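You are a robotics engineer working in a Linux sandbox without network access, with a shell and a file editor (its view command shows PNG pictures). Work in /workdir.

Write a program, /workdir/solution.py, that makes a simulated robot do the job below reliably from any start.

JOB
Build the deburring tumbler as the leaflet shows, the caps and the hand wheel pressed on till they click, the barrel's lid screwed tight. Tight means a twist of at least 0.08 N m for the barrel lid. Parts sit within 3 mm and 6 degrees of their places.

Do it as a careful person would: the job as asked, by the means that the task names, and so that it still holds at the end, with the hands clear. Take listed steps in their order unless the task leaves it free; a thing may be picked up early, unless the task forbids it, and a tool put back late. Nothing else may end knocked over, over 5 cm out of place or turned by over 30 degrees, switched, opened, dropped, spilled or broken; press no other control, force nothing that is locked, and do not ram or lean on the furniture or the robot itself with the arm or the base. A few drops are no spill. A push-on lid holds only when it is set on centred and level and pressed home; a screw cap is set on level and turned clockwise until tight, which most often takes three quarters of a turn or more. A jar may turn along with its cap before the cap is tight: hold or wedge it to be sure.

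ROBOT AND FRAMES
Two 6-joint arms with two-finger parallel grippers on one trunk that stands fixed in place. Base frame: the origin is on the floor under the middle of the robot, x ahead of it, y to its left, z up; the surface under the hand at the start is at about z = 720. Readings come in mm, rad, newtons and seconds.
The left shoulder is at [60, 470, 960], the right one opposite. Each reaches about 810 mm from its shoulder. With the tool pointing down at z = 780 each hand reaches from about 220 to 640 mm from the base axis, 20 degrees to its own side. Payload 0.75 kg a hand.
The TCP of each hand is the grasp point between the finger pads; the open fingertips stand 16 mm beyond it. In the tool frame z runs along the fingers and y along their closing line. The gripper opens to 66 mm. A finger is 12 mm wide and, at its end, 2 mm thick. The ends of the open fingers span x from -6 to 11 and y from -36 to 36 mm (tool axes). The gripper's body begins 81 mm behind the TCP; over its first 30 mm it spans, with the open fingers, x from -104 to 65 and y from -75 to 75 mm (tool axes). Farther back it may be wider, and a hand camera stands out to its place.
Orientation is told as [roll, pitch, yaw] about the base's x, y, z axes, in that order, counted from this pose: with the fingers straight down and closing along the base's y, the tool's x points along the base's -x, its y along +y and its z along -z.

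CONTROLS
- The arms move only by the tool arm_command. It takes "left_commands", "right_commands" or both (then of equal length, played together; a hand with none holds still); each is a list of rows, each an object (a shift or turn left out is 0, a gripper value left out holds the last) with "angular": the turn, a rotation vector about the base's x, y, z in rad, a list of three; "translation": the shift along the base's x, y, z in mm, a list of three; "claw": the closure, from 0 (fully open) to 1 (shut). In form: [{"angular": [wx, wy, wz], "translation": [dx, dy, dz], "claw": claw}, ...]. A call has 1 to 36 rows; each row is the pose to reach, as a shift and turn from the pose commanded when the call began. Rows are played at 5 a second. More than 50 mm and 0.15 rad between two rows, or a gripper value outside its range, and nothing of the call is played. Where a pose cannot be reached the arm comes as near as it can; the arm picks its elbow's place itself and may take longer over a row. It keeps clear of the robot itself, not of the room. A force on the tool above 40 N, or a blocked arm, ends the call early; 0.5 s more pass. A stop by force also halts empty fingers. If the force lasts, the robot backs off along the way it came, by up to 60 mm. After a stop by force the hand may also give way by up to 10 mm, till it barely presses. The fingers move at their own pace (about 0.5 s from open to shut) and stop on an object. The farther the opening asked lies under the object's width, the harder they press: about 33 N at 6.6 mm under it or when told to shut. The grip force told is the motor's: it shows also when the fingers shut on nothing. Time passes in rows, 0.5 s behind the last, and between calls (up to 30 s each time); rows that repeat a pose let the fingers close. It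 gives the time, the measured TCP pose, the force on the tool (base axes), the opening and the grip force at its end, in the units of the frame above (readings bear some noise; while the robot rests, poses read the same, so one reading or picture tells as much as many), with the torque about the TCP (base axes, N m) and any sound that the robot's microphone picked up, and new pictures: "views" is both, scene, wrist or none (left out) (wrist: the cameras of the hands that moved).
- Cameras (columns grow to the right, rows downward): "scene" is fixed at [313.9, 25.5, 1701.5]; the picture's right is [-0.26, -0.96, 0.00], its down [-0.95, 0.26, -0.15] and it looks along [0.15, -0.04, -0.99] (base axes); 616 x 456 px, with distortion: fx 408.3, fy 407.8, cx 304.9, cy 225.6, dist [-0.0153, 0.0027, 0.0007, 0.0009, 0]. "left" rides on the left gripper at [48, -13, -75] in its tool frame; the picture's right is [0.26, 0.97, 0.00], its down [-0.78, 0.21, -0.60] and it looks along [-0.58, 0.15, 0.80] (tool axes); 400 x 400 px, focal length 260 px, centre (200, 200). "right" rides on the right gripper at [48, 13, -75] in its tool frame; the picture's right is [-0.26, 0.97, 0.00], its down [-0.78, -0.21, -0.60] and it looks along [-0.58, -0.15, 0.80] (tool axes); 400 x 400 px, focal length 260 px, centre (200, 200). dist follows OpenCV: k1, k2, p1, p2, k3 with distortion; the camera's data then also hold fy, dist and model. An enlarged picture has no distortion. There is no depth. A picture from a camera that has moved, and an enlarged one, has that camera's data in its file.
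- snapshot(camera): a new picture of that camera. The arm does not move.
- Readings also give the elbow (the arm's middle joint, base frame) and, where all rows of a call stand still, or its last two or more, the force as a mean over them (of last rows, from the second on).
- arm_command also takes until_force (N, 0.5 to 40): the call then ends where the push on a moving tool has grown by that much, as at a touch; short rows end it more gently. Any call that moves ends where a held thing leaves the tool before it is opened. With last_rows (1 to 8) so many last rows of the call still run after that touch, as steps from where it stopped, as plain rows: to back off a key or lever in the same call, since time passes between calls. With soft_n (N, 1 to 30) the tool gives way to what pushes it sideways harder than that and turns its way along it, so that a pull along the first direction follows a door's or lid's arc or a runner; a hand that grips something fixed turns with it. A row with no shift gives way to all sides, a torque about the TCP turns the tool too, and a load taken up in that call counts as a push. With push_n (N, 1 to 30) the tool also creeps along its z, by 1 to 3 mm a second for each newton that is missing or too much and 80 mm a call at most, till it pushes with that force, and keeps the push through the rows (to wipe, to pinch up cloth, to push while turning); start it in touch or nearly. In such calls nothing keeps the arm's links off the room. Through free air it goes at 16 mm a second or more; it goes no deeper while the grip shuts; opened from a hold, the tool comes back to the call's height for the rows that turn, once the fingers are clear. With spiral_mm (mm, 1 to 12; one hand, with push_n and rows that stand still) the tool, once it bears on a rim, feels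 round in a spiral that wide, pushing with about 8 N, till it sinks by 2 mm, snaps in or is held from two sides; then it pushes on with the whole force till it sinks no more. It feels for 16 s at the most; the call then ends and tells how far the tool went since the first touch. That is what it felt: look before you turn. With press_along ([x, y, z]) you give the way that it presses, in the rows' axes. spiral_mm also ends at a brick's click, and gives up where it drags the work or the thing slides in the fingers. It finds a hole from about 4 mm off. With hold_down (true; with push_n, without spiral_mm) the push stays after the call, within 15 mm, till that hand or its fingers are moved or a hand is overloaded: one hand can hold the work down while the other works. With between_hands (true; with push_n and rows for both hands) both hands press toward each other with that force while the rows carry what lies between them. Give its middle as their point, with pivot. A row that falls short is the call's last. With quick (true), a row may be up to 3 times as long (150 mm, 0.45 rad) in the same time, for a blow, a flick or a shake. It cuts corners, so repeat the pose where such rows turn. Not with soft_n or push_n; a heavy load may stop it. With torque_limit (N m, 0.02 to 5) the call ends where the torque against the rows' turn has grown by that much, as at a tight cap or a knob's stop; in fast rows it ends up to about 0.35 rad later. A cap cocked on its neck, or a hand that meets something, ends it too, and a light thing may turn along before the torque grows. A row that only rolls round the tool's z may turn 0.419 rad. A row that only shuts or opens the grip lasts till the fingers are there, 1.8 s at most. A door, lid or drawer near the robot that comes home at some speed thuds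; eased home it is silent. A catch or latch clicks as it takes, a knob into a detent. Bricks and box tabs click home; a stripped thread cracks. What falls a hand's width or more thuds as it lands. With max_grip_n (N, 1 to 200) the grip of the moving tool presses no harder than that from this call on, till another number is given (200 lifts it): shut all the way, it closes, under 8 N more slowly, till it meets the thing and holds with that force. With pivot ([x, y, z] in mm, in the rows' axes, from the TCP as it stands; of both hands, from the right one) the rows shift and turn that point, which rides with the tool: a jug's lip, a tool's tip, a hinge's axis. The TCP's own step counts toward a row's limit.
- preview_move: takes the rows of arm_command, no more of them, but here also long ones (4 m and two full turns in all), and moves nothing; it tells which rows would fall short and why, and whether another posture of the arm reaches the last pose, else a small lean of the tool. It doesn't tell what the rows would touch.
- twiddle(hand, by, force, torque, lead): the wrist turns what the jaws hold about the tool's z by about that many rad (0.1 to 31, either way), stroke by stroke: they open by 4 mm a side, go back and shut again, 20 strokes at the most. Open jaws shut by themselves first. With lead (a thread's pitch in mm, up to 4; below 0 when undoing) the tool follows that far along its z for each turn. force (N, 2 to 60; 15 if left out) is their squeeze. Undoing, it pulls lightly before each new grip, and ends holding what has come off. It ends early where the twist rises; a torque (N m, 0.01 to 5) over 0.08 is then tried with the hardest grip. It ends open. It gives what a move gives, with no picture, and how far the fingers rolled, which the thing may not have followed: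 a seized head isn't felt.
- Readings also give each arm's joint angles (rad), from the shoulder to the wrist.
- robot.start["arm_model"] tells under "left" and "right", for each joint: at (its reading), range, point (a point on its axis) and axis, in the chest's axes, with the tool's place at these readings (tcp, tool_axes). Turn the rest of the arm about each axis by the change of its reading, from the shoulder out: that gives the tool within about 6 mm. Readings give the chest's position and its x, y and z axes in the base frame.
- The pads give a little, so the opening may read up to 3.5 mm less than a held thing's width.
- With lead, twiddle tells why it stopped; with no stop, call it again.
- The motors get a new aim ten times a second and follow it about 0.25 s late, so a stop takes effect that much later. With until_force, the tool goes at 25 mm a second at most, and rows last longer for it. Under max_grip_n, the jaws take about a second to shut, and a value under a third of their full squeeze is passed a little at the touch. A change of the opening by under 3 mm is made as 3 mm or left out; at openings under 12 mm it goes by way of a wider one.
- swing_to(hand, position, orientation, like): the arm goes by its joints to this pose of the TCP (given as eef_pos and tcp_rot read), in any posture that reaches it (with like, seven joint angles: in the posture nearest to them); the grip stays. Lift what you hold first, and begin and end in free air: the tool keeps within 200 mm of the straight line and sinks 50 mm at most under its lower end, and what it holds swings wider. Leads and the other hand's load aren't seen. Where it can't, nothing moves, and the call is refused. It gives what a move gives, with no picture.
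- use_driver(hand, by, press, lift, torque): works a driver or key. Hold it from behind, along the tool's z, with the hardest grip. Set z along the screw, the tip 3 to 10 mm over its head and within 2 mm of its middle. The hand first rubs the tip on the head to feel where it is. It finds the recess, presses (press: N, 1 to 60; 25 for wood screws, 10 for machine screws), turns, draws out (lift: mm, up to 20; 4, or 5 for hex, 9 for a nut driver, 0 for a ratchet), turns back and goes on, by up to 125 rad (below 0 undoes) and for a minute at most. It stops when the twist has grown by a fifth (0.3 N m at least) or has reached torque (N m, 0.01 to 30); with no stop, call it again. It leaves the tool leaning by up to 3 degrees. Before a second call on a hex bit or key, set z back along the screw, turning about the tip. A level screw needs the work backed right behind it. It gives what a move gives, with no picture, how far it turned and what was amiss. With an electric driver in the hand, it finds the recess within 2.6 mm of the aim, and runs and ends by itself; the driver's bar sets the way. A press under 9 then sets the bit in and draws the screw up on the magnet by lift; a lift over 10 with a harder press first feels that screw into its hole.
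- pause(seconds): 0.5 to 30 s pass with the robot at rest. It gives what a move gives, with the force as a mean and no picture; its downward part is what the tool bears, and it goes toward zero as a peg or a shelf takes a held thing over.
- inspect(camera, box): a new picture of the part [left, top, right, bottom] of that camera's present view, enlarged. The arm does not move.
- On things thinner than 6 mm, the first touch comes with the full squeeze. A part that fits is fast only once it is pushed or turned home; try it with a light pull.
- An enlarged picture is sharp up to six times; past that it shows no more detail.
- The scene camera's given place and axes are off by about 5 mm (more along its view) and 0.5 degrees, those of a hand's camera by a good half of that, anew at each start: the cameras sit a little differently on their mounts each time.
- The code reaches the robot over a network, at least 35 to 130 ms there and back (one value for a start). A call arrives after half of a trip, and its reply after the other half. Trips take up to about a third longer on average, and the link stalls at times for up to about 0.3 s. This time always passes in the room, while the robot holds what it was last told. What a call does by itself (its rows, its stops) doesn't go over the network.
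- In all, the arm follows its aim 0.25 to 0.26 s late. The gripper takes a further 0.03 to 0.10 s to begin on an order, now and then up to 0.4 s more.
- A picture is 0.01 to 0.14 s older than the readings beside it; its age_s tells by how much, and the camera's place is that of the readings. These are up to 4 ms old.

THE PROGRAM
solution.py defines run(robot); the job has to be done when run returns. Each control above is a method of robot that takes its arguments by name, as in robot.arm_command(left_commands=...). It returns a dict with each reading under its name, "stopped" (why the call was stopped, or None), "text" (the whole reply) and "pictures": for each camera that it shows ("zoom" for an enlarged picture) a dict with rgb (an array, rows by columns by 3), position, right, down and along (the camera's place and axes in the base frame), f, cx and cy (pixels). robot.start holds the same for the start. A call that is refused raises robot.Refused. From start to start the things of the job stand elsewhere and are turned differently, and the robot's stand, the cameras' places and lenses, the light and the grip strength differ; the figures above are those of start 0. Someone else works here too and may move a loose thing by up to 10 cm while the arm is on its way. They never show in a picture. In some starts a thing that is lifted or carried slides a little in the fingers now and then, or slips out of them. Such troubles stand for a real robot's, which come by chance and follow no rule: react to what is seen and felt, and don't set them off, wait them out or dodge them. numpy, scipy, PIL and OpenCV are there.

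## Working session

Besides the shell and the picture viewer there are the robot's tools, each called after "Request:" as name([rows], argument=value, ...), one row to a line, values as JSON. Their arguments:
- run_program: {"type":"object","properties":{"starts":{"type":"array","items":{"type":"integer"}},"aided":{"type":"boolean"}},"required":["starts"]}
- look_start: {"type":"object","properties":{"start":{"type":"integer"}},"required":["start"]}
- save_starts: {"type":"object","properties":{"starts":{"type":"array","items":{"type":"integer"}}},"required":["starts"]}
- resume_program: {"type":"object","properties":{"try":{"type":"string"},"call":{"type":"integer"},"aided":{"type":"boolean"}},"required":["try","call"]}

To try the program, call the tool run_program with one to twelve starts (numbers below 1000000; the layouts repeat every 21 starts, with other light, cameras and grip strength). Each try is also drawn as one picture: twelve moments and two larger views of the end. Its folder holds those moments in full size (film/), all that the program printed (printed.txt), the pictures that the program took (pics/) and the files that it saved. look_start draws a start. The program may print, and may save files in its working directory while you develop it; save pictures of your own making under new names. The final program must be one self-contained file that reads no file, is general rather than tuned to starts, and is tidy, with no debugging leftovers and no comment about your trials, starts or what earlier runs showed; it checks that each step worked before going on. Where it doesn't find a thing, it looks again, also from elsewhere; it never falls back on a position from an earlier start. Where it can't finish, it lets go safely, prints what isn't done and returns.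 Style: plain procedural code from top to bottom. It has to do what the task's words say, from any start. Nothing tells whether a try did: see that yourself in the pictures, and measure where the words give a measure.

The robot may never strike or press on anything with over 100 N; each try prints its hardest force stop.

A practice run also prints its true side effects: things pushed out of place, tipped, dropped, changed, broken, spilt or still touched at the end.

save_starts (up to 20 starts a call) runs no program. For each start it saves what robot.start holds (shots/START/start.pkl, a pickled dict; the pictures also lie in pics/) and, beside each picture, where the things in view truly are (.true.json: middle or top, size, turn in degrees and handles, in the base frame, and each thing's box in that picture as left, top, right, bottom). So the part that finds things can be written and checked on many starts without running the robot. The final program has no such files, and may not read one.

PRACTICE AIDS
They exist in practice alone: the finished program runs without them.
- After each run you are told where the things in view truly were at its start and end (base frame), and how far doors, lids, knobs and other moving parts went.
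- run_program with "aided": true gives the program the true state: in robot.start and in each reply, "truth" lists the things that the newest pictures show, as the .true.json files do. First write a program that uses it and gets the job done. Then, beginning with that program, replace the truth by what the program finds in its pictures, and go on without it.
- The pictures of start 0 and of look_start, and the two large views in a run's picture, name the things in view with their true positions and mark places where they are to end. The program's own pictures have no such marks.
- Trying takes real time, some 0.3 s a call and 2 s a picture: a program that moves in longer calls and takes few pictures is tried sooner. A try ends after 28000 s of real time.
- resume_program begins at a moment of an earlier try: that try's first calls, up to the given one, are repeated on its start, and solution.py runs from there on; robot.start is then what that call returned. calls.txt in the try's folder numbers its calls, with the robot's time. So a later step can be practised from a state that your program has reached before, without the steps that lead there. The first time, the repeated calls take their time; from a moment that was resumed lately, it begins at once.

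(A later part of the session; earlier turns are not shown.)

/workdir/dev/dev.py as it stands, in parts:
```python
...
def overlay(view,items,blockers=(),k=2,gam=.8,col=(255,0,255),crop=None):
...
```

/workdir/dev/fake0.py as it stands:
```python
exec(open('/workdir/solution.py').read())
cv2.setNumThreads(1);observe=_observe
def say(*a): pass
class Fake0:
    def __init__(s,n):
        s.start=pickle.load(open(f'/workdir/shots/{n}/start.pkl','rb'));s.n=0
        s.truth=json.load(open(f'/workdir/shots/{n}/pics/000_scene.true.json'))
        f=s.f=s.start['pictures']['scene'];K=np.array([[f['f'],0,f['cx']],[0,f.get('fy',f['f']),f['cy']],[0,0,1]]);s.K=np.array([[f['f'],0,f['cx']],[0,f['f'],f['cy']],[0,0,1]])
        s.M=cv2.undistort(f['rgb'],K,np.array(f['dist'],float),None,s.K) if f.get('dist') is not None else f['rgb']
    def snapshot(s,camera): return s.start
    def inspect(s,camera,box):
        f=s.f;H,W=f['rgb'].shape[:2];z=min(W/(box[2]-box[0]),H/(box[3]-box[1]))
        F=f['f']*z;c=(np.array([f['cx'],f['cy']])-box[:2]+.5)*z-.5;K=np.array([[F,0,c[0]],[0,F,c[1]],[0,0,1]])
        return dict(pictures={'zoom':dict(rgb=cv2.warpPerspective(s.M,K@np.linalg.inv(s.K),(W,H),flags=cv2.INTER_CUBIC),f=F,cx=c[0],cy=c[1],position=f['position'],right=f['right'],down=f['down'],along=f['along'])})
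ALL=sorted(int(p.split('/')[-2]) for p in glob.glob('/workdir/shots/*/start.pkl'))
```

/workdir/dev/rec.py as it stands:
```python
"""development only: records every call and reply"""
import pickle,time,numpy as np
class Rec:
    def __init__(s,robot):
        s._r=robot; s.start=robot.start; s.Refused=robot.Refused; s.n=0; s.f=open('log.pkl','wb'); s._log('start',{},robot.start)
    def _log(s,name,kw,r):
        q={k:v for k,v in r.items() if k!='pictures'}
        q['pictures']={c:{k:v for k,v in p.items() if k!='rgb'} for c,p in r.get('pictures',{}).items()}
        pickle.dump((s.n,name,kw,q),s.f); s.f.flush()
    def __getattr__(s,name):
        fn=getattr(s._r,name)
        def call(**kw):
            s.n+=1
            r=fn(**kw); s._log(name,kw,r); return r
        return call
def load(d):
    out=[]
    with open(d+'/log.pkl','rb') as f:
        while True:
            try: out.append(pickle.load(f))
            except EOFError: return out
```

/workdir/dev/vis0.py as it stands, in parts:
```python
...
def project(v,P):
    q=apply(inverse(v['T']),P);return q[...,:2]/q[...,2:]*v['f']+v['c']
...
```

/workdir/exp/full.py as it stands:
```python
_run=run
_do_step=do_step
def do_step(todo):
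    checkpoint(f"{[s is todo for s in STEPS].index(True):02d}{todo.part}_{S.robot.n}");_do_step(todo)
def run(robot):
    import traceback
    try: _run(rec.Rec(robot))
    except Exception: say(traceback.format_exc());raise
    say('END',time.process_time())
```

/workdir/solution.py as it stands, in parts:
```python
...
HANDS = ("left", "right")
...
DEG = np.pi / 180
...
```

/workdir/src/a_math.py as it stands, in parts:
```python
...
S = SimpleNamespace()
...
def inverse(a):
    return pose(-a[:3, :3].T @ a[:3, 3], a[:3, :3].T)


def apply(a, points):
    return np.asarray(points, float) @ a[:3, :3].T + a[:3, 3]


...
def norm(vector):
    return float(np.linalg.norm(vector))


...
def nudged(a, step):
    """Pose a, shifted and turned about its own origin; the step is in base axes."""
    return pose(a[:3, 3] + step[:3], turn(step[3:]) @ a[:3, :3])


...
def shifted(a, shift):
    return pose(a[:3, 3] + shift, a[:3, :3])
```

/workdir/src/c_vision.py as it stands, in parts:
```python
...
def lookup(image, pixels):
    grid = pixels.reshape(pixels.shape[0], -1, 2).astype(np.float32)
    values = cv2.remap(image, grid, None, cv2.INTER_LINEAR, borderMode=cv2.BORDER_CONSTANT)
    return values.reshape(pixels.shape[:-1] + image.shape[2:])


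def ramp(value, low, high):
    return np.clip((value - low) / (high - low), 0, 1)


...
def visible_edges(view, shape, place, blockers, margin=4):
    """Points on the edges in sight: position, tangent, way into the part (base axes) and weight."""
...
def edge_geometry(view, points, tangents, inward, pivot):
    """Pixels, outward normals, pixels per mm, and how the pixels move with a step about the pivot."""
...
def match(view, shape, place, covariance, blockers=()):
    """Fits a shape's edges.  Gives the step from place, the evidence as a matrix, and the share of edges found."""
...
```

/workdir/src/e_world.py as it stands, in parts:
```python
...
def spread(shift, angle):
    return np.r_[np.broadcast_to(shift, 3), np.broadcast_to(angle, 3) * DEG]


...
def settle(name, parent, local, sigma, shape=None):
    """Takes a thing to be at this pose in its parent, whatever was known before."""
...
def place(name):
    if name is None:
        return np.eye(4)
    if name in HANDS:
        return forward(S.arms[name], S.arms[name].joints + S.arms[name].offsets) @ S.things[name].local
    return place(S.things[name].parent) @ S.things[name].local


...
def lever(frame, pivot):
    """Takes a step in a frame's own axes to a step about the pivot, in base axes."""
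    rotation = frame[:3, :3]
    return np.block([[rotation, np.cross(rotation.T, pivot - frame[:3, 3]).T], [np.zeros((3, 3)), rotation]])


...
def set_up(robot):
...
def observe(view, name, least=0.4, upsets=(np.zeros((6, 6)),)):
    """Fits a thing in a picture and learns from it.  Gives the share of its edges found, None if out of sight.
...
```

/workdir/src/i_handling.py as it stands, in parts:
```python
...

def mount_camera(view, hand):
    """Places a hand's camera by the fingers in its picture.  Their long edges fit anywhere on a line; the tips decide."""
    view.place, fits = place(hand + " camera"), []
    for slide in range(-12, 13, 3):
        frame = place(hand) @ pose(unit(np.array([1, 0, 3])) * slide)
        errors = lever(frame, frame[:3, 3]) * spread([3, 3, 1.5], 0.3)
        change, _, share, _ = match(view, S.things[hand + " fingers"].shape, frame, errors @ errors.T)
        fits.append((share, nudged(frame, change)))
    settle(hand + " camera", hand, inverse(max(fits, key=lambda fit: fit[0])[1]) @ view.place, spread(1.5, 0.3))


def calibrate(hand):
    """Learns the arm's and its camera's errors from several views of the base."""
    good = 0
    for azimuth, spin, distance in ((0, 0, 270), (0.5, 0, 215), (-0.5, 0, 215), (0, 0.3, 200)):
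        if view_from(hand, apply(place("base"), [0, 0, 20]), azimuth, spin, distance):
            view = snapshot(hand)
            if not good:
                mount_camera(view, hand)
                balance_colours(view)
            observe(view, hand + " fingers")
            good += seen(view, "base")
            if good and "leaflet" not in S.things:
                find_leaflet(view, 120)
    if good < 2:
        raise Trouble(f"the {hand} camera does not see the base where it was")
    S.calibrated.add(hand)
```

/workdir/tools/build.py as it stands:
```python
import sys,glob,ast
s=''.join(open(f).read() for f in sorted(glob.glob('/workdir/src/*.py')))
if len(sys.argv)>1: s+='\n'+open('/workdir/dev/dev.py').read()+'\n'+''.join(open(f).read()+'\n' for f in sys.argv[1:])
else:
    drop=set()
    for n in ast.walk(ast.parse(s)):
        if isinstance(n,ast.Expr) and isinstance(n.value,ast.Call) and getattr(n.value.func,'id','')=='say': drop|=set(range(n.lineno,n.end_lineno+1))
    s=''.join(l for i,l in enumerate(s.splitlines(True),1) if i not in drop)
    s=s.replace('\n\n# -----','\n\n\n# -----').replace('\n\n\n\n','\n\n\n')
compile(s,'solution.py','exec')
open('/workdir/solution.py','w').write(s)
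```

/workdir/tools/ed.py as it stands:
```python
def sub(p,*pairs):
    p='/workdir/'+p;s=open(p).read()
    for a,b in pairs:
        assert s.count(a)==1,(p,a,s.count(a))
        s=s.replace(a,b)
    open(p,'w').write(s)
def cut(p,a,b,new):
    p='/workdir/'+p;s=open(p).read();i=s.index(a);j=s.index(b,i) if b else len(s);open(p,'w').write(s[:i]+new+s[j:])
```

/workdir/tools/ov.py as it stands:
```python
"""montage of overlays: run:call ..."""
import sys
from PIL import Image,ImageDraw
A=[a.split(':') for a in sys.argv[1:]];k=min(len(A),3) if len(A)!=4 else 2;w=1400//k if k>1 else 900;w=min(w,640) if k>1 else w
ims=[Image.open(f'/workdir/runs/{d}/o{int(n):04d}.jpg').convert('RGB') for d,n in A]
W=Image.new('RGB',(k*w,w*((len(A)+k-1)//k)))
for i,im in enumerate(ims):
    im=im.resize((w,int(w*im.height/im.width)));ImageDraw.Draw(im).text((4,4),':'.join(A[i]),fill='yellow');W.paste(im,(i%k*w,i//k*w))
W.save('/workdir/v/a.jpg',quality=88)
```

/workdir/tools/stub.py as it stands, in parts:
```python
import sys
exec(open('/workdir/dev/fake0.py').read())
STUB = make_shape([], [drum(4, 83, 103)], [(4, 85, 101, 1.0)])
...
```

Request:
run_program(starts=[205,206,207,208,210,211,212,213,214,215], aided=true)

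```text
start 205: the program ran to its end; ended at 1176 s after 918 calls; force stops 1, the hardest at 40 N; side effects: none; picture: runs/054_start205/film.png
truly, at the start (base frame, mm): chip pan middle [357.0, -49.0, 730.0], turned -131.0 degrees; bearing block middle [478.0, 65.0, 743.0], turned -102.0 degrees; bearing block middle [530.0, 81.0, 743.0], turned -106.0 degrees; bearing block middle [499.0, 129.0, 743.0], turned -141.0 degrees; bearing block middle [520.0, 33.0, 743.0], turned -128.0 degrees; drive roller middle [534.0, -203.0, 740.0], turned 131.0 degrees; idle roller middle [575.0, -234.0, 740.0], turned 131.0 degrees; tumbler barrel middle [604.0, -3.0, 769.0], turned 53.0 degrees; bearing cap middle [259.0, -235.0, 726.0], turned -139.0 degrees; bearing cap middle [280.0, -142.0, 726.0], turned -147.0 degrees; bearing cap middle [324.0, -195.0, 726.0], turned -128.0 degrees; bearing cap middle [379.0, -173.0, 726.0], turned -160.0 degrees; hand wheel middle [376.0, -258.0, 729.0], turned 25.0 degrees; barrel lid middle [452.0, -305.0, 727.0], turned 30.0 degrees; tumbler base middle [491.0, -110.0, 730.0], turned -135.0 degrees; roller rest middle [558.0, -214.0, 731.0], turned -139.0 degrees
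truly, at the end (base frame, mm): chip pan middle [491.0, -108.0, 740.0], turned -135.0 degrees; bearing block middle [528.0, -44.0, 753.0], turned -135.0 degrees; bearing block middle [455.0, -175.0, 753.0], turned -135.0 degrees; bearing block middle [557.0, -73.0, 753.0], turned -135.0 degrees; bearing block middle [426.0, -146.0, 753.0], turned -135.0 degrees; drive roller middle [469.0, -101.0, 767.0], turned -45.0 degrees; idle roller middle [506.0, -124.0, 767.0], turned 135.0 degrees; tumbler barrel middle [604.0, -3.0, 769.0], turned 53.0 degrees; bearing cap middle [343.0, -94.0, 731.0], turned -134.0 degrees; bearing cap middle [286.0, -133.0, 726.0], turned -145.0 degrees; bearing cap middle [437.0, 37.0, 731.0], turned 177.0 degrees; bearing cap middle [408.0, -24.0, 731.0], turned 177.0 degrees; hand wheel middle [376.0, -258.0, 729.0], turned 25.0 degrees; barrel lid middle [452.0, -305.0, 727.0], turned 30.0 degrees; roller rest middle [561.0, -213.0, 731.0], turned -139.0 degrees; leaflet middle [691.0, -339.0, 853.0], turned -135.0 degrees
Trouble: the pan is not seen at its place
Trouble: the right arm cannot reach [492. -85. 789.]
The drive was not put back: the drive is not where it was
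Trouble: the right arm cannot reach [490. -87. 804.]
Trouble: the cap 2 has slid in the fingers
Trouble: the right arm did not get there: stopped in row 3 (right hand): the force on the tool passed its limit at 40 N (the readings are from after the stop); the commanded pose is now the measured one
Trouble: the cap 4 has slid in the fingers
Trouble: the cap 1 has slid in the fingers
Trouble: the cap 1 has slid in the fingers
Trouble: the cap 1 has slid in the fingers
Not done: cap, cap, cap, cap, wheel, barrel, lid

start 206: the program ran to its end; ended at 641 s after 538 calls; force stops 0; side effects: none; picture: runs/054_start206/film.png
truly, at the start (base frame, mm): chip pan middle [438.0, 22.0, 730.0], turned -114.0 degrees; bearing block middle [586.0, 151.0, 743.0], turned -158.0 degrees; bearing block middle [486.0, 101.0, 743.0], turned -139.0 degrees; bearing block middle [526.0, 114.0, 743.0], turned -104.0 degrees; bearing block middle [583.0, 73.0, 743.0], turned -141.0 degrees; drive roller middle [597.0, -151.0, 740.0], turned 128.0 degrees; idle roller middle [637.0, -183.0, 740.0], turned 128.0 degrees; tumbler barrel middle [636.0, 11.0, 769.0], turned 45.0 degrees; bearing cap middle [228.0, -154.0, 726.0], turned -116.0 degrees; bearing cap middle [318.0, -100.0, 726.0], turned -130.0 degrees; bearing cap middle [326.0, -245.0, 726.0], turned -143.0 degrees; bearing cap middle [303.0, -154.0, 726.0], turned 180.0 degrees; hand wheel middle [498.0, -258.0, 729.0], turned 27.0 degrees; barrel lid middle [466.0, -349.0, 727.0], turned 23.0 degrees; tumbler base middle [491.0, -110.0, 730.0], turned -135.0 degrees; buckle prong middle [672.0, 205.0, 726.0], turned -122.0 degrees
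truly, at the end (base frame, mm): chip pan middle [389.0, 1.0, 730.0], turned 43.0 degrees; bearing block middle [586.0, 151.0, 743.0], turned -158.0 degrees; bearing block middle [486.0, 101.0, 743.0], turned -139.0 degrees; bearing block middle [526.0, 114.0, 743.0], turned -104.0 degrees; bearing block middle [583.0, 73.0, 743.0], turned -141.0 degrees; drive roller middle [597.0, -151.0, 740.0], turned 128.0 degrees; idle roller middle [637.0, -183.0, 740.0], turned 128.0 degrees; tumbler barrel middle [636.0, 11.0, 769.0], turned 45.0 degrees; bearing cap middle [228.0, -154.0, 726.0], turned -116.0 degrees; bearing cap middle [318.0, -100.0, 726.0], turned -130.0 degrees; bearing cap middle [326.0, -245.0, 726.0], turned -143.0 degrees; bearing cap middle [303.0, -154.0, 726.0], turned 180.0 degrees; hand wheel middle [498.0, -258.0, 729.0], turned 27.0 degrees; barrel lid middle [466.0, -349.0, 727.0], turned 23.0 degrees; tumbler base middle [491.0, -110.0, 730.0], turned -135.0 degrees; leaflet middle [715.0, -311.0, 853.0], turned -134.0 degrees
Trouble: the pan does not go into its place
Trouble: the right arm cannot reach [495. -99. 766.]
Trouble: the pan does not go into its place
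Trouble: the pan has slid in the fingers
The pan was not put back: the pan is not where it was
Trouble: the pan does not go into its place
Trouble: the pan does not go into its place
Not done: pan, block, block, block, block, drive, idle, cap, cap, cap, cap, wheel, barrel, lid

start 207: the program ran to its end; ended at 1023 s after 744 calls; force stops 0; side effects: none; picture: runs/054_start207/film.png
truly, at the start (base frame, mm): chip pan middle [407.0, -1.0, 730.0], turned -132.0 degrees; bearing block middle [530.0, 148.0, 743.0], turned -132.0 degrees; bearing block middle [589.0, -32.0, 743.0], turned -138.0 degrees; bearing block middle [539.0, 89.0, 743.0], turned -132.0 degrees; bearing block middle [583.0, 59.0, 743.0], turned -100.0 degrees; drive roller middle [537.0, -222.0, 740.0], turned 121.0 degrees; idle roller middle [573.0, -259.0, 740.0], turned 121.0 degrees; tumbler barrel middle [646.0, 36.0, 769.0], turned 49.0 degrees; bearing cap middle [256.0, -142.0, 726.0], turned -159.0 degrees; bearing cap middle [324.0, -65.0, 726.0], turned -102.0 degrees; bearing cap middle [303.0, -174.0, 726.0], turned -138.0 degrees; bearing cap middle [318.0, -126.0, 726.0], turned -133.0 degrees; hand wheel middle [413.0, -221.0, 729.0], turned 29.0 degrees; barrel lid middle [356.0, -247.0, 727.0], turned 50.0 degrees; tumbler base middle [491.0, -110.0, 730.0], turned -135.0 degrees; roller rest middle [559.0, -237.0, 731.0], turned -149.0 degrees
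truly, at the end (base frame, mm): chip pan middle [490.0, -110.0, 740.0], turned -135.0 degrees; bearing block middle [557.0, -74.0, 753.0], turned -135.0 degrees; bearing block middle [425.0, -146.0, 753.0], turned -135.0 degrees; bearing block middle [456.0, -176.0, 753.0], turned -135.0 degrees; bearing block middle [527.0, -44.0, 753.0], turned -135.0 degrees; drive roller middle [468.0, -102.0, 767.0], turned 135.0 degrees; idle roller middle [506.0, -125.0, 767.0], turned -45.0 degrees; tumbler barrel middle [495.0, -106.0, 797.0], turned 135.0 degrees; bearing cap middle [456.0, -176.0, 773.0], turned 45.0 degrees; bearing cap middle [425.0, -146.0, 773.0], turned -135.0 degrees; bearing cap middle [557.0, -74.0, 773.0], turned -135.0 degrees; bearing cap middle [527.0, -44.0, 773.0], turned -135.0 degrees; hand wheel middle [405.0, -165.0, 767.0], turned 135.0 degrees; barrel lid middle [527.0, -74.0, 797.0], turned 135.0 degrees; roller rest middle [559.0, -237.0, 731.0], turned -149.0 degrees; leaflet middle [710.0, -328.0, 853.0], turned -135.0 degrees
The tumbler is built.

start 208: the program ran to its end; ended at 976 s after 700 calls; force stops 0; side effects: none; picture: runs/054_start208/film.png
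truly, at the start (base frame, mm): chip pan middle [387.0, -37.0, 730.0], turned -126.0 degrees; bearing block middle [570.0, 142.0, 743.0], turned -109.0 degrees; bearing block middle [621.0, 43.0, 743.0], turned -113.0 degrees; bearing block middle [526.0, 19.0, 743.0], turned -115.0 degrees; bearing block middle [464.0, 44.0, 743.0], turned -141.0 degrees; drive roller middle [537.0, -221.0, 740.0], turned 136.0 degrees; idle roller middle [581.0, -248.0, 740.0], turned 136.0 degrees; tumbler barrel middle [650.0, -119.0, 769.0], turned 59.0 degrees; bearing cap middle [264.0, -249.0, 726.0], turned -147.0 degrees; bearing cap middle [313.0, -125.0, 726.0], turned -119.0 degrees; bearing cap middle [303.0, -205.0, 726.0], turned -146.0 degrees; bearing cap middle [345.0, -174.0, 726.0], turned -145.0 degrees; hand wheel middle [396.0, -208.0, 729.0], turned 43.0 degrees; barrel lid middle [381.0, -295.0, 727.0], turned 42.0 degrees; tumbler base middle [491.0, -110.0, 730.0], turned -135.0 degrees; buckle prong middle [672.0, 205.0, 726.0], turned -122.0 degrees
truly, at the end (base frame, mm): chip pan middle [492.0, -108.0, 740.0], turned -135.0 degrees; bearing block middle [527.0, -44.0, 753.0], turned -135.0 degrees; bearing block middle [425.0, -146.0, 753.0], turned -135.0 degrees; bearing block middle [455.0, -176.0, 753.0], turned -135.0 degrees; bearing block middle [557.0, -74.0, 753.0], turned -135.0 degrees; drive roller middle [467.0, -103.0, 767.0], turned 135.0 degrees; idle roller middle [505.0, -126.0, 767.0], turned -45.0 degrees; tumbler barrel middle [494.0, -107.0, 797.0], turned -45.0 degrees; bearing cap middle [527.0, -44.0, 773.0], turned 45.0 degrees; bearing cap middle [425.0, -146.0, 773.0], turned -135.0 degrees; bearing cap middle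 [455.0, -176.0, 773.0], turned -135.0 degrees; bearing cap middle [557.0, -74.0, 773.0], turned -135.0 degrees; hand wheel middle [404.0, -166.0, 767.0], turned -45.0 degrees; barrel lid middle [526.0, -75.0, 797.0], turned 135.0 degrees; roller rest middle [564.0, -231.0, 731.0], turned -134.0 degrees; tumbler base middle [491.0, -110.0, 730.0], turned -135.0 degrees
The tumbler is built.

start 210: the program ran to its end; ended at 1104 s after 845 calls; force stops 0; side effects: none; picture: runs/054_start210/film.png
truly, at the start (base frame, mm): chip pan middle [379.0, -64.0, 730.0], turned -126.0 degrees; bearing block middle [683.0, 98.0, 743.0], turned -109.0 degrees; bearing block middle [523.0, 125.0, 743.0], turned -179.0 degrees; bearing block middle [619.0, 89.0, 743.0], turned -125.0 degrees; bearing block middle [457.0, 10.0, 743.0], turned -121.0 degrees; drive roller middle [603.0, -161.0, 740.0], turned 140.0 degrees; idle roller middle [648.0, -185.0, 740.0], turned 140.0 degrees; tumbler barrel middle [656.0, -2.0, 769.0], turned 37.0 degrees; bearing cap middle [267.0, -239.0, 726.0], turned -147.0 degrees; bearing cap middle [300.0, -119.0, 726.0], turned -108.0 degrees; bearing cap middle [317.0, -218.0, 726.0], turned -96.0 degrees; bearing cap middle [376.0, -181.0, 726.0], turned -143.0 degrees; hand wheel middle [364.0, -267.0, 729.0], turned 16.0 degrees; barrel lid middle [534.0, -291.0, 727.0], turned 32.0 degrees; tumbler base middle [491.0, -110.0, 730.0], turned -135.0 degrees; leaflet middle [710.0, -328.0, 853.0], turned -135.0 degrees
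truly, at the end (base frame, mm): chip pan middle [492.0, -108.0, 740.0], turned -135.0 degrees; bearing block middle [425.0, -146.0, 753.0], turned -135.0 degrees; bearing block middle [558.0, -74.0, 753.0], turned -135.0 degrees; bearing block middle [527.0, -44.0, 753.0], turned -135.0 degrees; bearing block middle [456.0, -175.0, 753.0], turned -135.0 degrees; drive roller middle [468.0, -102.0, 767.0], turned 135.0 degrees; idle roller middle [506.0, -125.0, 767.0], turned -45.0 degrees; tumbler barrel middle [495.0, -105.0, 797.0], turned 135.0 degrees; bearing cap middle [456.0, -175.0, 773.0], turned 45.0 degrees; bearing cap middle [425.0, -146.0, 773.0], turned -135.0 degrees; bearing cap middle [527.0, -44.0, 773.0], turned 45.0 degrees; bearing cap middle [558.0, -74.0, 773.0], turned -135.0 degrees; hand wheel middle [405.0, -166.0, 767.0], turned -45.0 degrees; barrel lid middle [527.0, -74.0, 797.0], turned 135.0 degrees; leaflet middle [710.0, -328.0, 853.0], turned -135.0 degrees; tumbler base middle [491.0, -110.0, 730.0], turned -135.0 degrees
Trouble: the block 2 has slid in the fingers
The tumbler is built.

start 211: the program ran to its end; ended at 1141 s after 784 calls; force stops 0; side effects: none; picture: runs/054_start211/film.png
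truly, at the start (base frame, mm): chip pan middle [417.0, -24.0, 730.0], turned -139.0 degrees; bearing block middle [493.0, 60.0, 743.0], turned -160.0 degrees; bearing block middle [559.0, 113.0, 743.0], turned -155.0 degrees; bearing block middle [637.0, 132.0, 743.0], turned -101.0 degrees; bearing block middle [538.0, 42.0, 743.0], turned -110.0 degrees; drive roller middle [602.0, -129.0, 740.0], turned 135.0 degrees; idle roller middle [645.0, -157.0, 740.0], turned 135.0 degrees; tumbler barrel middle [628.0, 3.0, 769.0], turned 65.0 degrees; bearing cap middle [288.0, -267.0, 726.0], turned -162.0 degrees; bearing cap middle [324.0, -89.0, 726.0], turned -145.0 degrees; bearing cap middle [239.0, -137.0, 726.0], turned -129.0 degrees; bearing cap middle [331.0, -206.0, 726.0], turned -167.0 degrees; hand wheel middle [390.0, -230.0, 729.0], turned 65.0 degrees; barrel lid middle [475.0, -296.0, 727.0], turned 62.0 degrees; tumbler base middle [491.0, -110.0, 730.0], turned -135.0 degrees; leaflet middle [669.0, -332.0, 853.0], turned -137.0 degrees
truly, at the end (base frame, mm): chip pan middle [491.0, -109.0, 740.0], turned -135.0 degrees; bearing block middle [557.0, -74.0, 753.0], turned -135.0 degrees; bearing block middle [527.0, -44.0, 753.0], turned -135.0 degrees; bearing block middle [425.0, -145.0, 753.0], turned -135.0 degrees; bearing block middle [456.0, -176.0, 753.0], turned -135.0 degrees; drive roller middle [469.0, -102.0, 767.0], turned 135.0 degrees; idle roller middle [507.0, -124.0, 767.0], turned -45.0 degrees; tumbler barrel middle [495.0, -105.0, 797.0], turned 136.0 degrees; bearing cap middle [557.0, -74.0, 773.0], turned 45.0 degrees; bearing cap middle [456.0, -176.0, 773.0], turned -135.0 degrees; bearing cap middle [425.0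, -145.0, 773.0], turned 45.0 degrees; bearing cap middle [527.0, -44.0, 773.0], turned -135.0 degrees; hand wheel middle [405.0, -165.0, 767.0], turned 135.0 degrees; barrel lid middle [527.0, -73.0, 797.0], turned 135.0 degrees; leaflet middle [669.0, -332.0, 853.0], turned -137.0 degrees; tumbler base middle [491.0, -110.0, 730.0], turned -135.0 degrees
The tumbler is built.

start 212: the program ran to its end; ended at 1117 s after 840 calls; force stops 0; side effects: none; picture: runs/054_start212/film.png
truly, at the start (base frame, mm): chip pan middle [447.0, 34.0, 730.0], turned -132.0 degrees; bearing block middle [553.0, 174.0, 743.0], turned -95.0 degrees; bearing block middle [511.0, 107.0, 743.0], turned -152.0 degrees; bearing block middle [602.0, 86.0, 743.0], turned -123.0 degrees; bearing block middle [557.0, 53.0, 743.0], turned -154.0 degrees; drive roller middle [624.0, -113.0, 740.0], turned 134.0 degrees; idle roller middle [667.0, -142.0, 740.0], turned 134.0 degrees; tumbler barrel middle [611.0, -21.0, 769.0], turned 23.0 degrees; bearing cap middle [249.0, -185.0, 726.0], turned -130.0 degrees; bearing cap middle [268.0, -125.0, 726.0], turned -130.0 degrees; bearing cap middle [352.0, -59.0, 726.0], turned -165.0 degrees; bearing cap middle [305.0, -105.0, 726.0], turned -134.0 degrees; hand wheel middle [350.0, -253.0, 729.0], turned 40.0 degrees; barrel lid middle [439.0, -277.0, 727.0], turned 7.0 degrees; tumbler base middle [491.0, -110.0, 730.0], turned -135.0 degrees; roller rest middle [649.0, -123.0, 731.0], turned -136.0 degrees
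truly, at the end (base frame, mm): chip pan middle [491.0, -109.0, 740.0], turned -135.0 degrees; bearing block middle [557.0, -74.0, 753.0], turned -135.0 degrees; bearing block middle [527.0, -44.0, 753.0], turned -135.0 degrees; bearing block middle [425.0, -146.0, 753.0], turned -135.0 degrees; bearing block middle [456.0, -176.0, 753.0], turned -135.0 degrees; drive roller middle [468.0, -102.0, 767.0], turned 135.0 degrees; idle roller middle [506.0, -125.0, 767.0], turned -45.0 degrees; tumbler barrel middle [494.0, -106.0, 797.0], turned 135.0 degrees; bearing cap middle [557.0, -74.0, 773.0], turned -135.0 degrees; bearing cap middle [425.0, -146.0, 773.0], turned 45.0 degrees; bearing cap middle [527.0, -44.0, 773.0], turned -135.0 degrees; bearing cap middle [456.0, -176.0, 773.0], turned -135.0 degrees; hand wheel middle [405.0, -165.0, 767.0], turned 135.0 degrees; barrel lid middle [526.0, -75.0, 797.0], turned 135.0 degrees; leaflet middle [710.0, -328.0, 853.0], turned -135.0 degrees; tumbler base middle [491.0, -110.0, 730.0], turned -135.0 degrees
The tumbler is built.

start 213: the program ran to its end; ended at 1024 s after 794 calls; force stops 0; side effects: none; picture: runs/054_start213/film.png
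truly, at the start (base frame, mm): chip pan middle [430.0, -8.0, 730.0], turned -131.0 degrees; bearing block middle [564.0, 188.0, 743.0], turned -124.0 degrees; bearing block middle [559.0, 124.0, 743.0], turned -124.0 degrees; bearing block middle [494.0, 49.0, 743.0], turned -128.0 degrees; bearing block middle [515.0, 82.0, 743.0], turned -104.0 degrees; drive roller middle [583.0, -188.0, 740.0], turned 138.0 degrees; idle roller middle [627.0, -213.0, 740.0], turned 138.0 degrees; tumbler barrel middle [668.0, -62.0, 769.0], turned 80.0 degrees; bearing cap middle [241.0, -203.0, 726.0], turned -177.0 degrees; bearing cap middle [333.0, -40.0, 726.0], turned -140.0 degrees; bearing cap middle [291.0, -82.0, 726.0], turned -125.0 degrees; bearing cap middle [335.0, -110.0, 726.0], turned -161.0 degrees; hand wheel middle [386.0, -250.0, 729.0], turned 21.0 degrees; barrel lid middle [346.0, -299.0, 727.0], turned 53.0 degrees; tumbler base middle [491.0, -110.0, 730.0], turned -135.0 degrees; roller rest middle [608.0, -196.0, 731.0], turned -132.0 degrees
truly, at the end (base frame, mm): chip pan middle [490.0, -110.0, 740.0], turned -135.0 degrees; bearing block middle [557.0, -74.0, 753.0], turned -135.0 degrees; bearing block middle [456.0, -176.0, 753.0], turned -135.0 degrees; bearing block middle [425.0, -146.0, 753.0], turned -135.0 degrees; bearing block middle [527.0, -44.0, 753.0], turned -135.0 degrees; drive roller middle [468.0, -102.0, 767.0], turned 135.0 degrees; idle roller middle [506.0, -124.0, 767.0], turned -45.0 degrees; tumbler barrel middle [496.0, -105.0, 797.0], turned -45.0 degrees; bearing cap middle [557.0, -74.0, 773.0], turned 45.0 degrees; bearing cap middle [425.0, -146.0, 773.0], turned -135.0 degrees; bearing cap middle [456.0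, -176.0, 773.0], turned -135.0 degrees; bearing cap middle [527.0, -44.0, 773.0], turned -135.0 degrees; hand wheel middle [405.0, -165.0, 767.0], turned 135.0 degrees; barrel lid middle [527.0, -73.0, 797.0], turned 135.0 degrees; leaflet middle [710.0, -328.0, 853.0], turned -135.0 degrees; tumbler base middle [491.0, -110.0, 730.0], turned -135.0 degrees
Trouble: the pan has slid in the fingers
The tumbler is built.

start 214: the program ran to its end; ended at 1099 s after 800 calls; force stops 0; side effects: none; picture: runs/054_start214/film.png
truly, at the start (base frame, mm): chip pan middle [360.0, -35.0, 730.0], turned -137.0 degrees; bearing block middle [620.0, 134.0, 743.0], turned -154.0 degrees; bearing block middle [493.0, 90.0, 743.0], turned -117.0 degrees; bearing block middle [579.0, 100.0, 743.0], turned -120.0 degrees; bearing block middle [550.0, 56.0, 743.0], turned -107.0 degrees; drive roller middle [629.0, -131.0, 740.0], turned 139.0 degrees; idle roller middle [674.0, -155.0, 740.0], turned 139.0 degrees; tumbler barrel middle [634.0, 6.0, 769.0], turned 59.0 degrees; bearing cap middle [288.0, -260.0, 726.0], turned -151.0 degrees; bearing cap middle [291.0, -114.0, 726.0], turned -119.0 degrees; bearing cap middle [298.0, -197.0, 726.0], turned -99.0 degrees; bearing cap middle [385.0, -202.0, 726.0], turned -131.0 degrees; hand wheel middle [543.0, -256.0, 729.0], turned 56.0 degrees; barrel lid middle [419.0, -288.0, 727.0], turned 34.0 degrees; tumbler base middle [491.0, -110.0, 730.0], turned -135.0 degrees; leaflet middle [703.0, -325.0, 853.0], turned -136.0 degrees
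truly, at the end (base frame, mm): chip pan middle [491.0, -109.0, 740.0], turned -135.0 degrees; bearing block middle [455.0, -176.0, 753.0], turned -135.0 degrees; bearing block middle [557.0, -74.0, 753.0], turned -135.0 degrees; bearing block middle [527.0, -44.0, 753.0], turned -135.0 degrees; bearing block middle [425.0, -146.0, 753.0], turned -135.0 degrees; drive roller middle [468.0, -102.0, 767.0], turned 135.0 degrees; idle roller middle [507.0, -125.0, 767.0], turned 135.0 degrees; tumbler barrel middle [496.0, -105.0, 797.0], turned 134.0 degrees; bearing cap middle [527.0, -44.0, 773.0], turned 45.0 degrees; bearing cap middle [425.0, -146.0, 773.0], turned -135.0 degrees; bearing cap middle [455.0, -176.0, 773.0], turned -135.0 degrees; bearing cap middle [557.0, -74.0, 773.0], turned -135.0 degrees; hand wheel middle [405.0, -166.0, 767.0], turned -45.0 degrees; barrel lid middle [528.0, -73.0, 797.0], turned 135.0 degrees; leaflet middle [703.0, -325.0, 853.0], turned -136.0 degrees; tumbler base middle [491.0, -110.0, 730.0], turned -135.0 degrees
Trouble: the barrel is not between the fingers
The tumbler is built.

start 215: the program ran to its end; ended at 1099 s after 792 calls; force stops 0; side effects: none; picture: runs/054_start215/film.png
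truly, at the start (base frame, mm): chip pan middle [426.0, 12.0, 730.0], turned -134.0 degrees; bearing block middle [562.0, 150.0, 743.0], turned -115.0 degrees; bearing block middle [519.0, 102.0, 743.0], turned -143.0 degrees; bearing block middle [601.0, 116.0, 743.0], turned -137.0 degrees; bearing block middle [541.0, 60.0, 743.0], turned -129.0 degrees; drive roller middle [587.0, -165.0, 740.0], turned 137.0 degrees; idle roller middle [631.0, -192.0, 740.0], turned 137.0 degrees; tumbler barrel middle [658.0, 15.0, 769.0], turned 77.0 degrees; bearing cap middle [244.0, -158.0, 726.0], turned -144.0 degrees; bearing cap middle [282.0, -89.0, 726.0], turned -124.0 degrees; bearing cap middle [326.0, -209.0, 726.0], turned -115.0 degrees; bearing cap middle [346.0, -128.0, 726.0], turned -148.0 degrees; hand wheel middle [500.0, -274.0, 729.0], turned 75.0 degrees; barrel lid middle [349.0, -287.0, 727.0], turned 76.0 degrees; leaflet middle [684.0, -344.0, 853.0], turned -134.0 degrees; roller rest middle [612.0, -174.0, 731.0], turned -133.0 degrees
truly, at the end (base frame, mm): chip pan middle [491.0, -109.0, 740.0], turned -135.0 degrees; bearing block middle [558.0, -74.0, 753.0], turned -135.0 degrees; bearing block middle [528.0, -43.0, 753.0], turned -135.0 degrees; bearing block middle [426.0, -145.0, 753.0], turned -135.0 degrees; bearing block middle [456.0, -175.0, 753.0], turned -135.0 degrees; drive roller middle [468.0, -102.0, 767.0], turned 135.0 degrees; idle roller middle [506.0, -125.0, 767.0], turned -45.0 degrees; tumbler barrel middle [495.0, -105.0, 797.0], turned -45.0 degrees; bearing cap middle [456.0, -175.0, 773.0], turned 45.0 degrees; bearing cap middle [426.0, -145.0, 773.0], turned -135.0 degrees; bearing cap middle [558.0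, -74.0, 773.0], turned 45.0 degrees; bearing cap middle [528.0, -43.0, 773.0], turned -135.0 degrees; hand wheel middle [405.0, -165.0, 767.0], turned 135.0 degrees; barrel lid middle [527.0, -74.0, 797.0], turned 135.0 degrees; leaflet middle [684.0, -344.0, 853.0], turned -134.0 degrees; tumbler base middle [491.0, -110.0, 730.0], turned -135.0 degrees
The tumbler is built.
```

```bash
cd /workdir && grep -v "^\[[0-9]*\] \(barrel\|pan\|drive\|idle\|wheel\|lid\|cap\|block\) " runs/054_start206/dev.txt | grep -v "obs scene.*\(cap\|block\|lid\|wheel\|idle\|drive\)" | cut -c1-140 | head -52
```

```text
[8]   obs scene 1723 base 0.85 [-0.41 -1.41 -1.89  0.13  0.35 -0.18] sd [11.88 11.79 10.33  0.5   0.5   3.04]
[12]   obs scene 2846 barrel 0.92 [-0.15  0.45  0.92  0.1  -0.05 -0.05] sd [5.83 6.25 1.69 0.21 0.17 0.46]
[13]   obs scene 2858 pan 0.91 [ 0.   -0.   -0.02 -0.   -0.   -0.  ] sd [4.91 5.03 1.15 0.12 0.11 4.02]
[40]   obs left 259 base 0.83 [ 8.64 -3.2   6.6  -0.58 -1.96  2.64] sd [20.61 21.2  24.11  3.33  3.03  3.1 ]
[42]   obs left 259 base 0.91 [-1.06 -1.56 -0.06 -0.21  0.03 -0.04] sd [1.36 1.57 1.4  0.38 0.4  0.41]
[44]   obs left 259 base 0.92 [ 0.6   0.69 -0.27  0.12 -0.16  0.14] sd [1.32 1.15 1.3  0.36 0.34 0.36]
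[46]   obs left 259 base 0.93 [-0.14  0.05 -0.09 -0.    0.05  0.01] sd [0.82 0.8  0.8  0.25 0.25 0.26]
[50]   obs right 259 base 0.96 [  6.92  12.68 -10.05  -1.11  -2.04   5.25] sd [20.91 21.09 18.61  3.06  3.11  3.29]
[52]   obs right 259 base 0.96 [-1.23  1.31  0.74 -0.1  -0.11  0.02] sd [1.21 1.22 1.16 0.37 0.4  0.32]
[54]   obs right 259 base 0.85 [ 4.47 -1.81  0.9  -0.03  0.02  0.15] sd [1.18 1.24 1.04 0.35 0.36 0.31]
[56]   obs right 259 base 0.89 [0.49 0.63 0.14 0.1  0.04 0.  ] sd [0.71 0.73 0.67 0.23 0.24 0.22]
[59] long shaft scene 2.0
[59] survey [('barrel', '[-187.21   17.14    0.02   -0.1     0.01 -107.61]'), ('pan', '[ -55.   -130.4    -0.01   -0.      0.01 -159.29]'), 
[59] checkpoint 00pan_59
[59] ==== take pan right True 57 4.8 [ -55.   -130.4    -0.01   -0.      0.01 -159.29]
[61]   obs right 259 pan 0.73 [ 4.57  9.92 -0.35  0.04 -0.   -0.67] sd [1.26 0.98 0.98 0.3  0.32 0.36]
[71]   obs right 259 pan 0.81 [ 0.81  0.64  2.03  0.06 -0.04 -0.02] sd [0.69 0.74 0.65 0.26 0.31 0.31]
[74]   obs right 259 right fingers 0.51 [-0.01  0.01 -0.03 -0.   -0.   -0.01] sd [0.08 0.15 0.32 0.12 0.09 0.24]
[74]   obs right 259 pan 0.69 [-0.05  0.41 -0.42  0.65 -0.26  0.38] sd [0.39 0.67 0.46 0.68 0.48 0.46]
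[74] hold pan True [ 0.13  0.21  1.06 -0.15 -0.54 -0.33]
[76]   obs right 259 right fingers 0.53 [-0.    0.01 -0.02 -0.   -0.   -0.01] sd [0.09 0.14 0.3  0.1  0.11 0.23]
[76]   obs right 259 pan 0.81 [ 0.11  0.26 -0.18 -0.    0.13  0.15] sd [0.47 0.42 0.32 0.37 0.43 0.34]
[76] hold pan True [-0.07  0.31  1.3  -0.28 -0.44 -0.43]
[83]   obs right 259 pan 0.98 [-3.61 -1.18 -1.48 -0.05  0.15 -0.17] sd [1.56 1.41 0.79 0.29 0.29 0.36]
[83] ==== take pan right False 57 2.2 [   1.84 -143.8     1.04    0.      0.01   -0.23]
[85]   obs right 259 pan 0.96 [-2.29 -1.61 -1.69  0.02  0.01 -0.16] sd [0.84 0.82 0.67 0.28 0.28 0.33]
[95]   obs right 259 pan 0.91 [ 0.36  0.63  0.8   0.07 -0.08  0.13] sd [0.59 0.58 0.52 0.27 0.27 0.28]
[98]   obs right 259 right fingers 0.56 [-0.    0.01 -0.02 -0.   -0.   -0.01] sd [0.06 0.09 0.27 0.09 0.09 0.2 ]
[98]   obs right 259 pan 0.67 [ 1.06  1.3  -1.74  1.32 -1.03  0.16] sd [0.48 0.48 0.48 0.59 0.59 0.45]
[98] hold pan True [-1.14  0.17  2.63 -0.22 -1.81 -0.12]
[100]   obs right 259 right fingers 0.57 [-0.    0.   -0.02 -0.   -0.   -0.  ] sd [0.06 0.07 0.26 0.09 0.1  0.18]
[100]   obs right 259 pan 0.69 [ 0.04  0.1  -0.07  0.08 -0.06  0.12] sd [0.22 0.15 0.24 0.27 0.34 0.26]
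[100] hold pan True [-1.24  0.21  2.69 -0.25 -1.91 -0.22]
[102]   obs right 259 right fingers 0.54 [-0.    0.   -0.02 -0.   -0.   -0.  ] sd [0.06 0.07 0.26 0.09 0.1  0.18]
[102]   obs right 259 base 0.92 [ 2.16  1.35  2.32  0.22 -0.29  0.18] sd [0.9  0.95 0.68 0.27 0.27 0.32]
[102]   obs right 259 pan 0.7 [ 0.06  0.24  0.37  0.48 -0.38  0.2 ] sd [0.21 0.14 0.24 0.26 0.34 0.23]
[102] hold pan True [-1.48  0.32  2.3  -0.34 -2.53 -0.39]
[103] hover [ 6.31  2.81 14.37]
[104] guide [6, 3.5, 9] (0, 0, 0) -> [7.15 5.03 8.75] [-2.12 -0.28  1.8 ]
[105] guide [6, 3.5, 8] [0, 0, -3] -> [6.6  5.42 6.71] [-6.29  0.35  5.8 ]
[106] guide [4.2, -1.5, 7.5] [0, -2.5, -3.5] -> [5.95 3.32 6.37] [9.9  2.84 6.1 ]
[107] guide [-4.2, -1.5, 7] [-1, -2.5, -3.5] -> [-3.14  3.54  5.94] [15.41  2.42  7.7 ]
[108] guide [-2, -1, 3] [0, -1, -3.5] -> [-2.28  3.29  6.04] [-15.21   2.6    0.2 ]
[109] guide [0, 0, -1] [0, 0, -5] -> [-2.75  3.    6.12] [-12.8    0.91   3.7 ]
[109] FIT FAILED pan
[113]   obs right 259 right fingers 0.57 [-0.    0.   -0.02 -0.   -0.   -0.  ] sd [0.06 0.07 0.26 0.08 0.1  0.17]
[113]   obs right 259 pan 0.77 [ 0.28  0.38 -0.72  0.49 -0.46  0.09] sd [1.39 1.36 0.74 3.52 3.58 0.39]
[113] hold pan True [-1.88  0.43  3.04 -0.37 -3.2  -0.45]
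[115]   obs right 259 right fingers 0.57 [-0.    0.   -0.01 -0.   -0.   -0.  ] sd [0.06 0.07 0.25 0.08 0.1  0.17]
[115]   obs right 259 base 0.88 [ 0.85  0.4   0.81  0.05 -0.13  0.05] sd [0.77 0.78 0.67 0.26 0.26 0.28]
[115]   obs right 259 pan 0.85 [-0.04  0.12  0.12  0.17 -0.04  0.12] sd [0.21 0.14 0.25 0.26 0.37 0.22]
[115] hold pan True [-1.95  0.53  2.9  -0.48 -3.36 -0.56]
```

```bash
cd /workdir && python3 tools/ov.py 054_start206:50 054_start206:54 054_start206:61 054_start206:74 054_start206:102 054_start206:8; python3 - <<'EOF'
import pickle,sys,numpy as np
np.set_printoptions(precision=2,suppress=True,linewidth=160)
exec(open('/workdir/solution.py').read())
for r in ('206','205','207','208'):
    import glob
    p=sorted(glob.glob(f'/workdir/runs/054_start{r}/cp_00*'))[0]
    d=pickle.load(open(p,'rb'))[1]
    for h in HANDS:
        L=d['lenses'][h];print(r,h,d['things'][h+' camera'].local[:3,3],np.round(L.focal,1),L.centre,d['arms'][h].offsets/DEG)
EOF
```

```text
206 left [ 50.58 -13.68 -77.96] 259.6 [200. 200.] [-1.52  0.53 -0.34  2.29  1.66 -4.72]
206 right [ 46.8   16.04 -66.75] 259.6 [200. 200.] [-1.09 -0.96 -0.33  2.39  2.14  3.41]
205 left [ 48.83 -11.93 -72.8 ] 259.6 [200. 200.] [-2.1   0.12 -0.45  2.41  0.2  -1.  ]
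205 right [ 45.59   8.79 -73.31] 259.6 [200. 200.] [ 1.33  3.61 -6.01 -5.19  2.67  1.49]
207 left [ 45.65 -12.55 -76.8 ] 259.6 [200. 200.] [ 1.46 -0.4   0.9  -1.99 -3.27  2.12]
207 right [ 48.7   12.91 -75.81] 259.6 [200. 200.] [-1.71  0.61 -1.32  2.31  2.27 -5.7 ]
208 left [ 52.71 -11.87 -78.5 ] 259.6 [200. 200.] [-0.95  1.49 -2.85  0.48  2.97 -2.57]
208 right [ 48.5   10.31 -77.75] 259.6 [200. 200.] [-0.12  1.39 -2.36 -1.35  2.12 -1.82]
```

View /workdir/v/a.jpg

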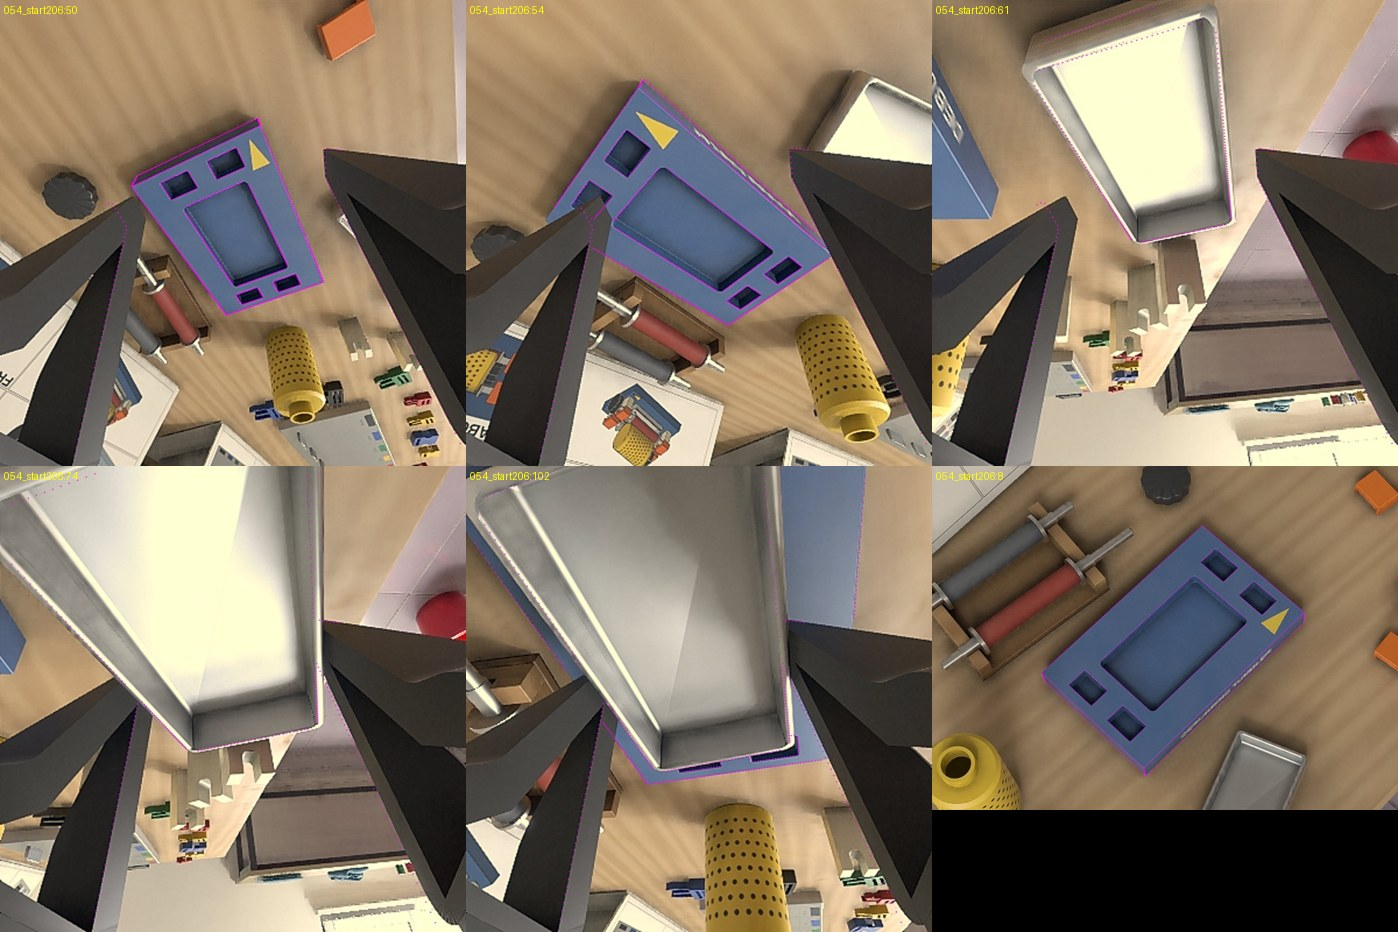

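```bash
cd /workdir && ls runs/054_start206/pics | sed -n 30,40p; cat > /tmp/e.py <<'EOF'
exec(open('/workdir/tools/ed.py').read())
cut('src/i_handling.py','def mount_camera(view, hand):','def calibrate(hand):','''def mount_camera(view, hand):
    """Places a hand's camera by the fingers in its picture: they are dark within their outline and not beyond it."""
    view.place, shape, fits = place(hand + " camera"), S.things[hand + " fingers"].shape, []
    level = cv2.GaussianBlur(view.image.max(2), (0, 0), 1.2)
    dark = ramp(level / np.percentile(level, 80), 0.7, 0.5).astype(np.float32)
    points, tangents, inward, weight = visible_edges(view, shape, place(hand), [])
    normals = edge_geometry(view, points, tangents, inward, place(hand)[:3, 3])[1]

    def contrast(spots, reach):
        pixels = project(view, spots)
        return (lookup(dark, pixels - reach * normals) - lookup(dark, pixels + reach * normals)) @ weight / weight.sum()

    shifts = np.mgrid[-12:13, -12:13, -15:16].reshape(3, -1).T @ place(hand)[:3, :3].T
    scores = contrast(points + shifts[:, None], 3)
    for _ in range(10):
        shift = shifts[scores.argmax()]
        scores[np.linalg.norm(shifts - shift, axis=1) < 2.2] = -1
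        frame = shifted(place(hand), shift)
        errors = lever(frame, frame[:3, 3]) * spread(1.2, 0.3)
        change, _, share, _ = match(view, shape, frame, errors @ errors.T)
        frame = nudged(frame, change)
        fits.append((share + contrast(apply(frame @ inverse(place(hand)), points[None]), 2)[0], share, frame))
    _, share, frame = max(fits, key=lambda fit: fit[0])
    say("mount", hand, share)
    settle(hand + " camera", hand, inverse(frame) @ view.place, spread(1.5, 0.3))
    return share


''')
EOF
python3 /tmp/e.py; python3 tools/build.py exp/full.py; cat > tools/mount.py <<'EOF'
import sys
exec(open('/workdir/dev/fake0.py').read())
src=open('/workdir/bak/src_2100/i_handling.py').read();exec(src[src.index('def mount_camera'):src.index('def calibrate')].replace('mount_camera','mount_old'))
out=[]
for n in [int(a) for a in sys.argv[2:]]:
    r=Fake0(n)
    for h in HANDS:
        res=[]
        for f in (mount_old,mount_camera):
            set_up(r);v=S.lenses[h];g=S.things[h+' camera'].local[:3,3].copy();t=time.time();f(v,h);t=time.time()-t
            sh=observe(v,h+' fingers');res.append((S.things[h+' camera'].local[:3,3]-g,sh))
        v.place=place(h+' camera');Image.fromarray(overlay(v,[h+' fingers'],k=1)).save(f'/tmp/m_{n}_{h}.jpg')
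        out.append((n,h,res,t))
pickle.dump(out,open(sys.argv[1],'wb'))
EOF
(timeout 560 python3 tools/mount.py /tmp/m1.pkl $(ls shots | sort -n | awk 'NR%2==0') > /tmp/s1.txt 2>&1 &) ; timeout 560 python3 tools/mount.py /tmp/m2.pkl $(ls shots | sort -n | awk 'NR%2==1') 2>&1 | tail -5; sleep 15; cat > tools/mount2.py <<'EOF'
import pickle,numpy as np
np.set_printoptions(precision=2,suppress=True,linewidth=160)
o=pickle.load(open('/tmp/m1.pkl','rb'))+pickle.load(open('/tmp/m2.pkl','rb'))
N=np.array([r[1][0] for _,_,r,_ in o]);sh=np.array([r[1][1] for _,_,r,_ in o])
print(len(o),'sd',N.std(0),'mean',N.mean(0),'max',abs(N).max(0),'share pct',np.percentile(sh,[0,2,10,50]),'t',np.mean([t for *_,t in o]))
for n,h,r,t in o:
    if np.linalg.norm(r[0][0]-r[1][0])>0.7 or r[1][1]<0.8: print(n,h,r[0][0],round(r[0][1],2),r[1][0],round(r[1][1],2))
EOF
python3 tools/mount2.py
```

```text
019_zoom.png
020_zoom.json
020_zoom.png
021_zoom.json
021_zoom.png
022_zoom.json
022_zoom.png
023_zoom.json
023_zoom.png
024_zoom.json
024_zoom.png
240 sd [2.7  1.76 3.16] mean [ 0.25  0.14 -0.25] max [ 8.27  4.7  10.96] share pct [0.83 0.86 0.91 0.97] t 1.2445672124624252
```

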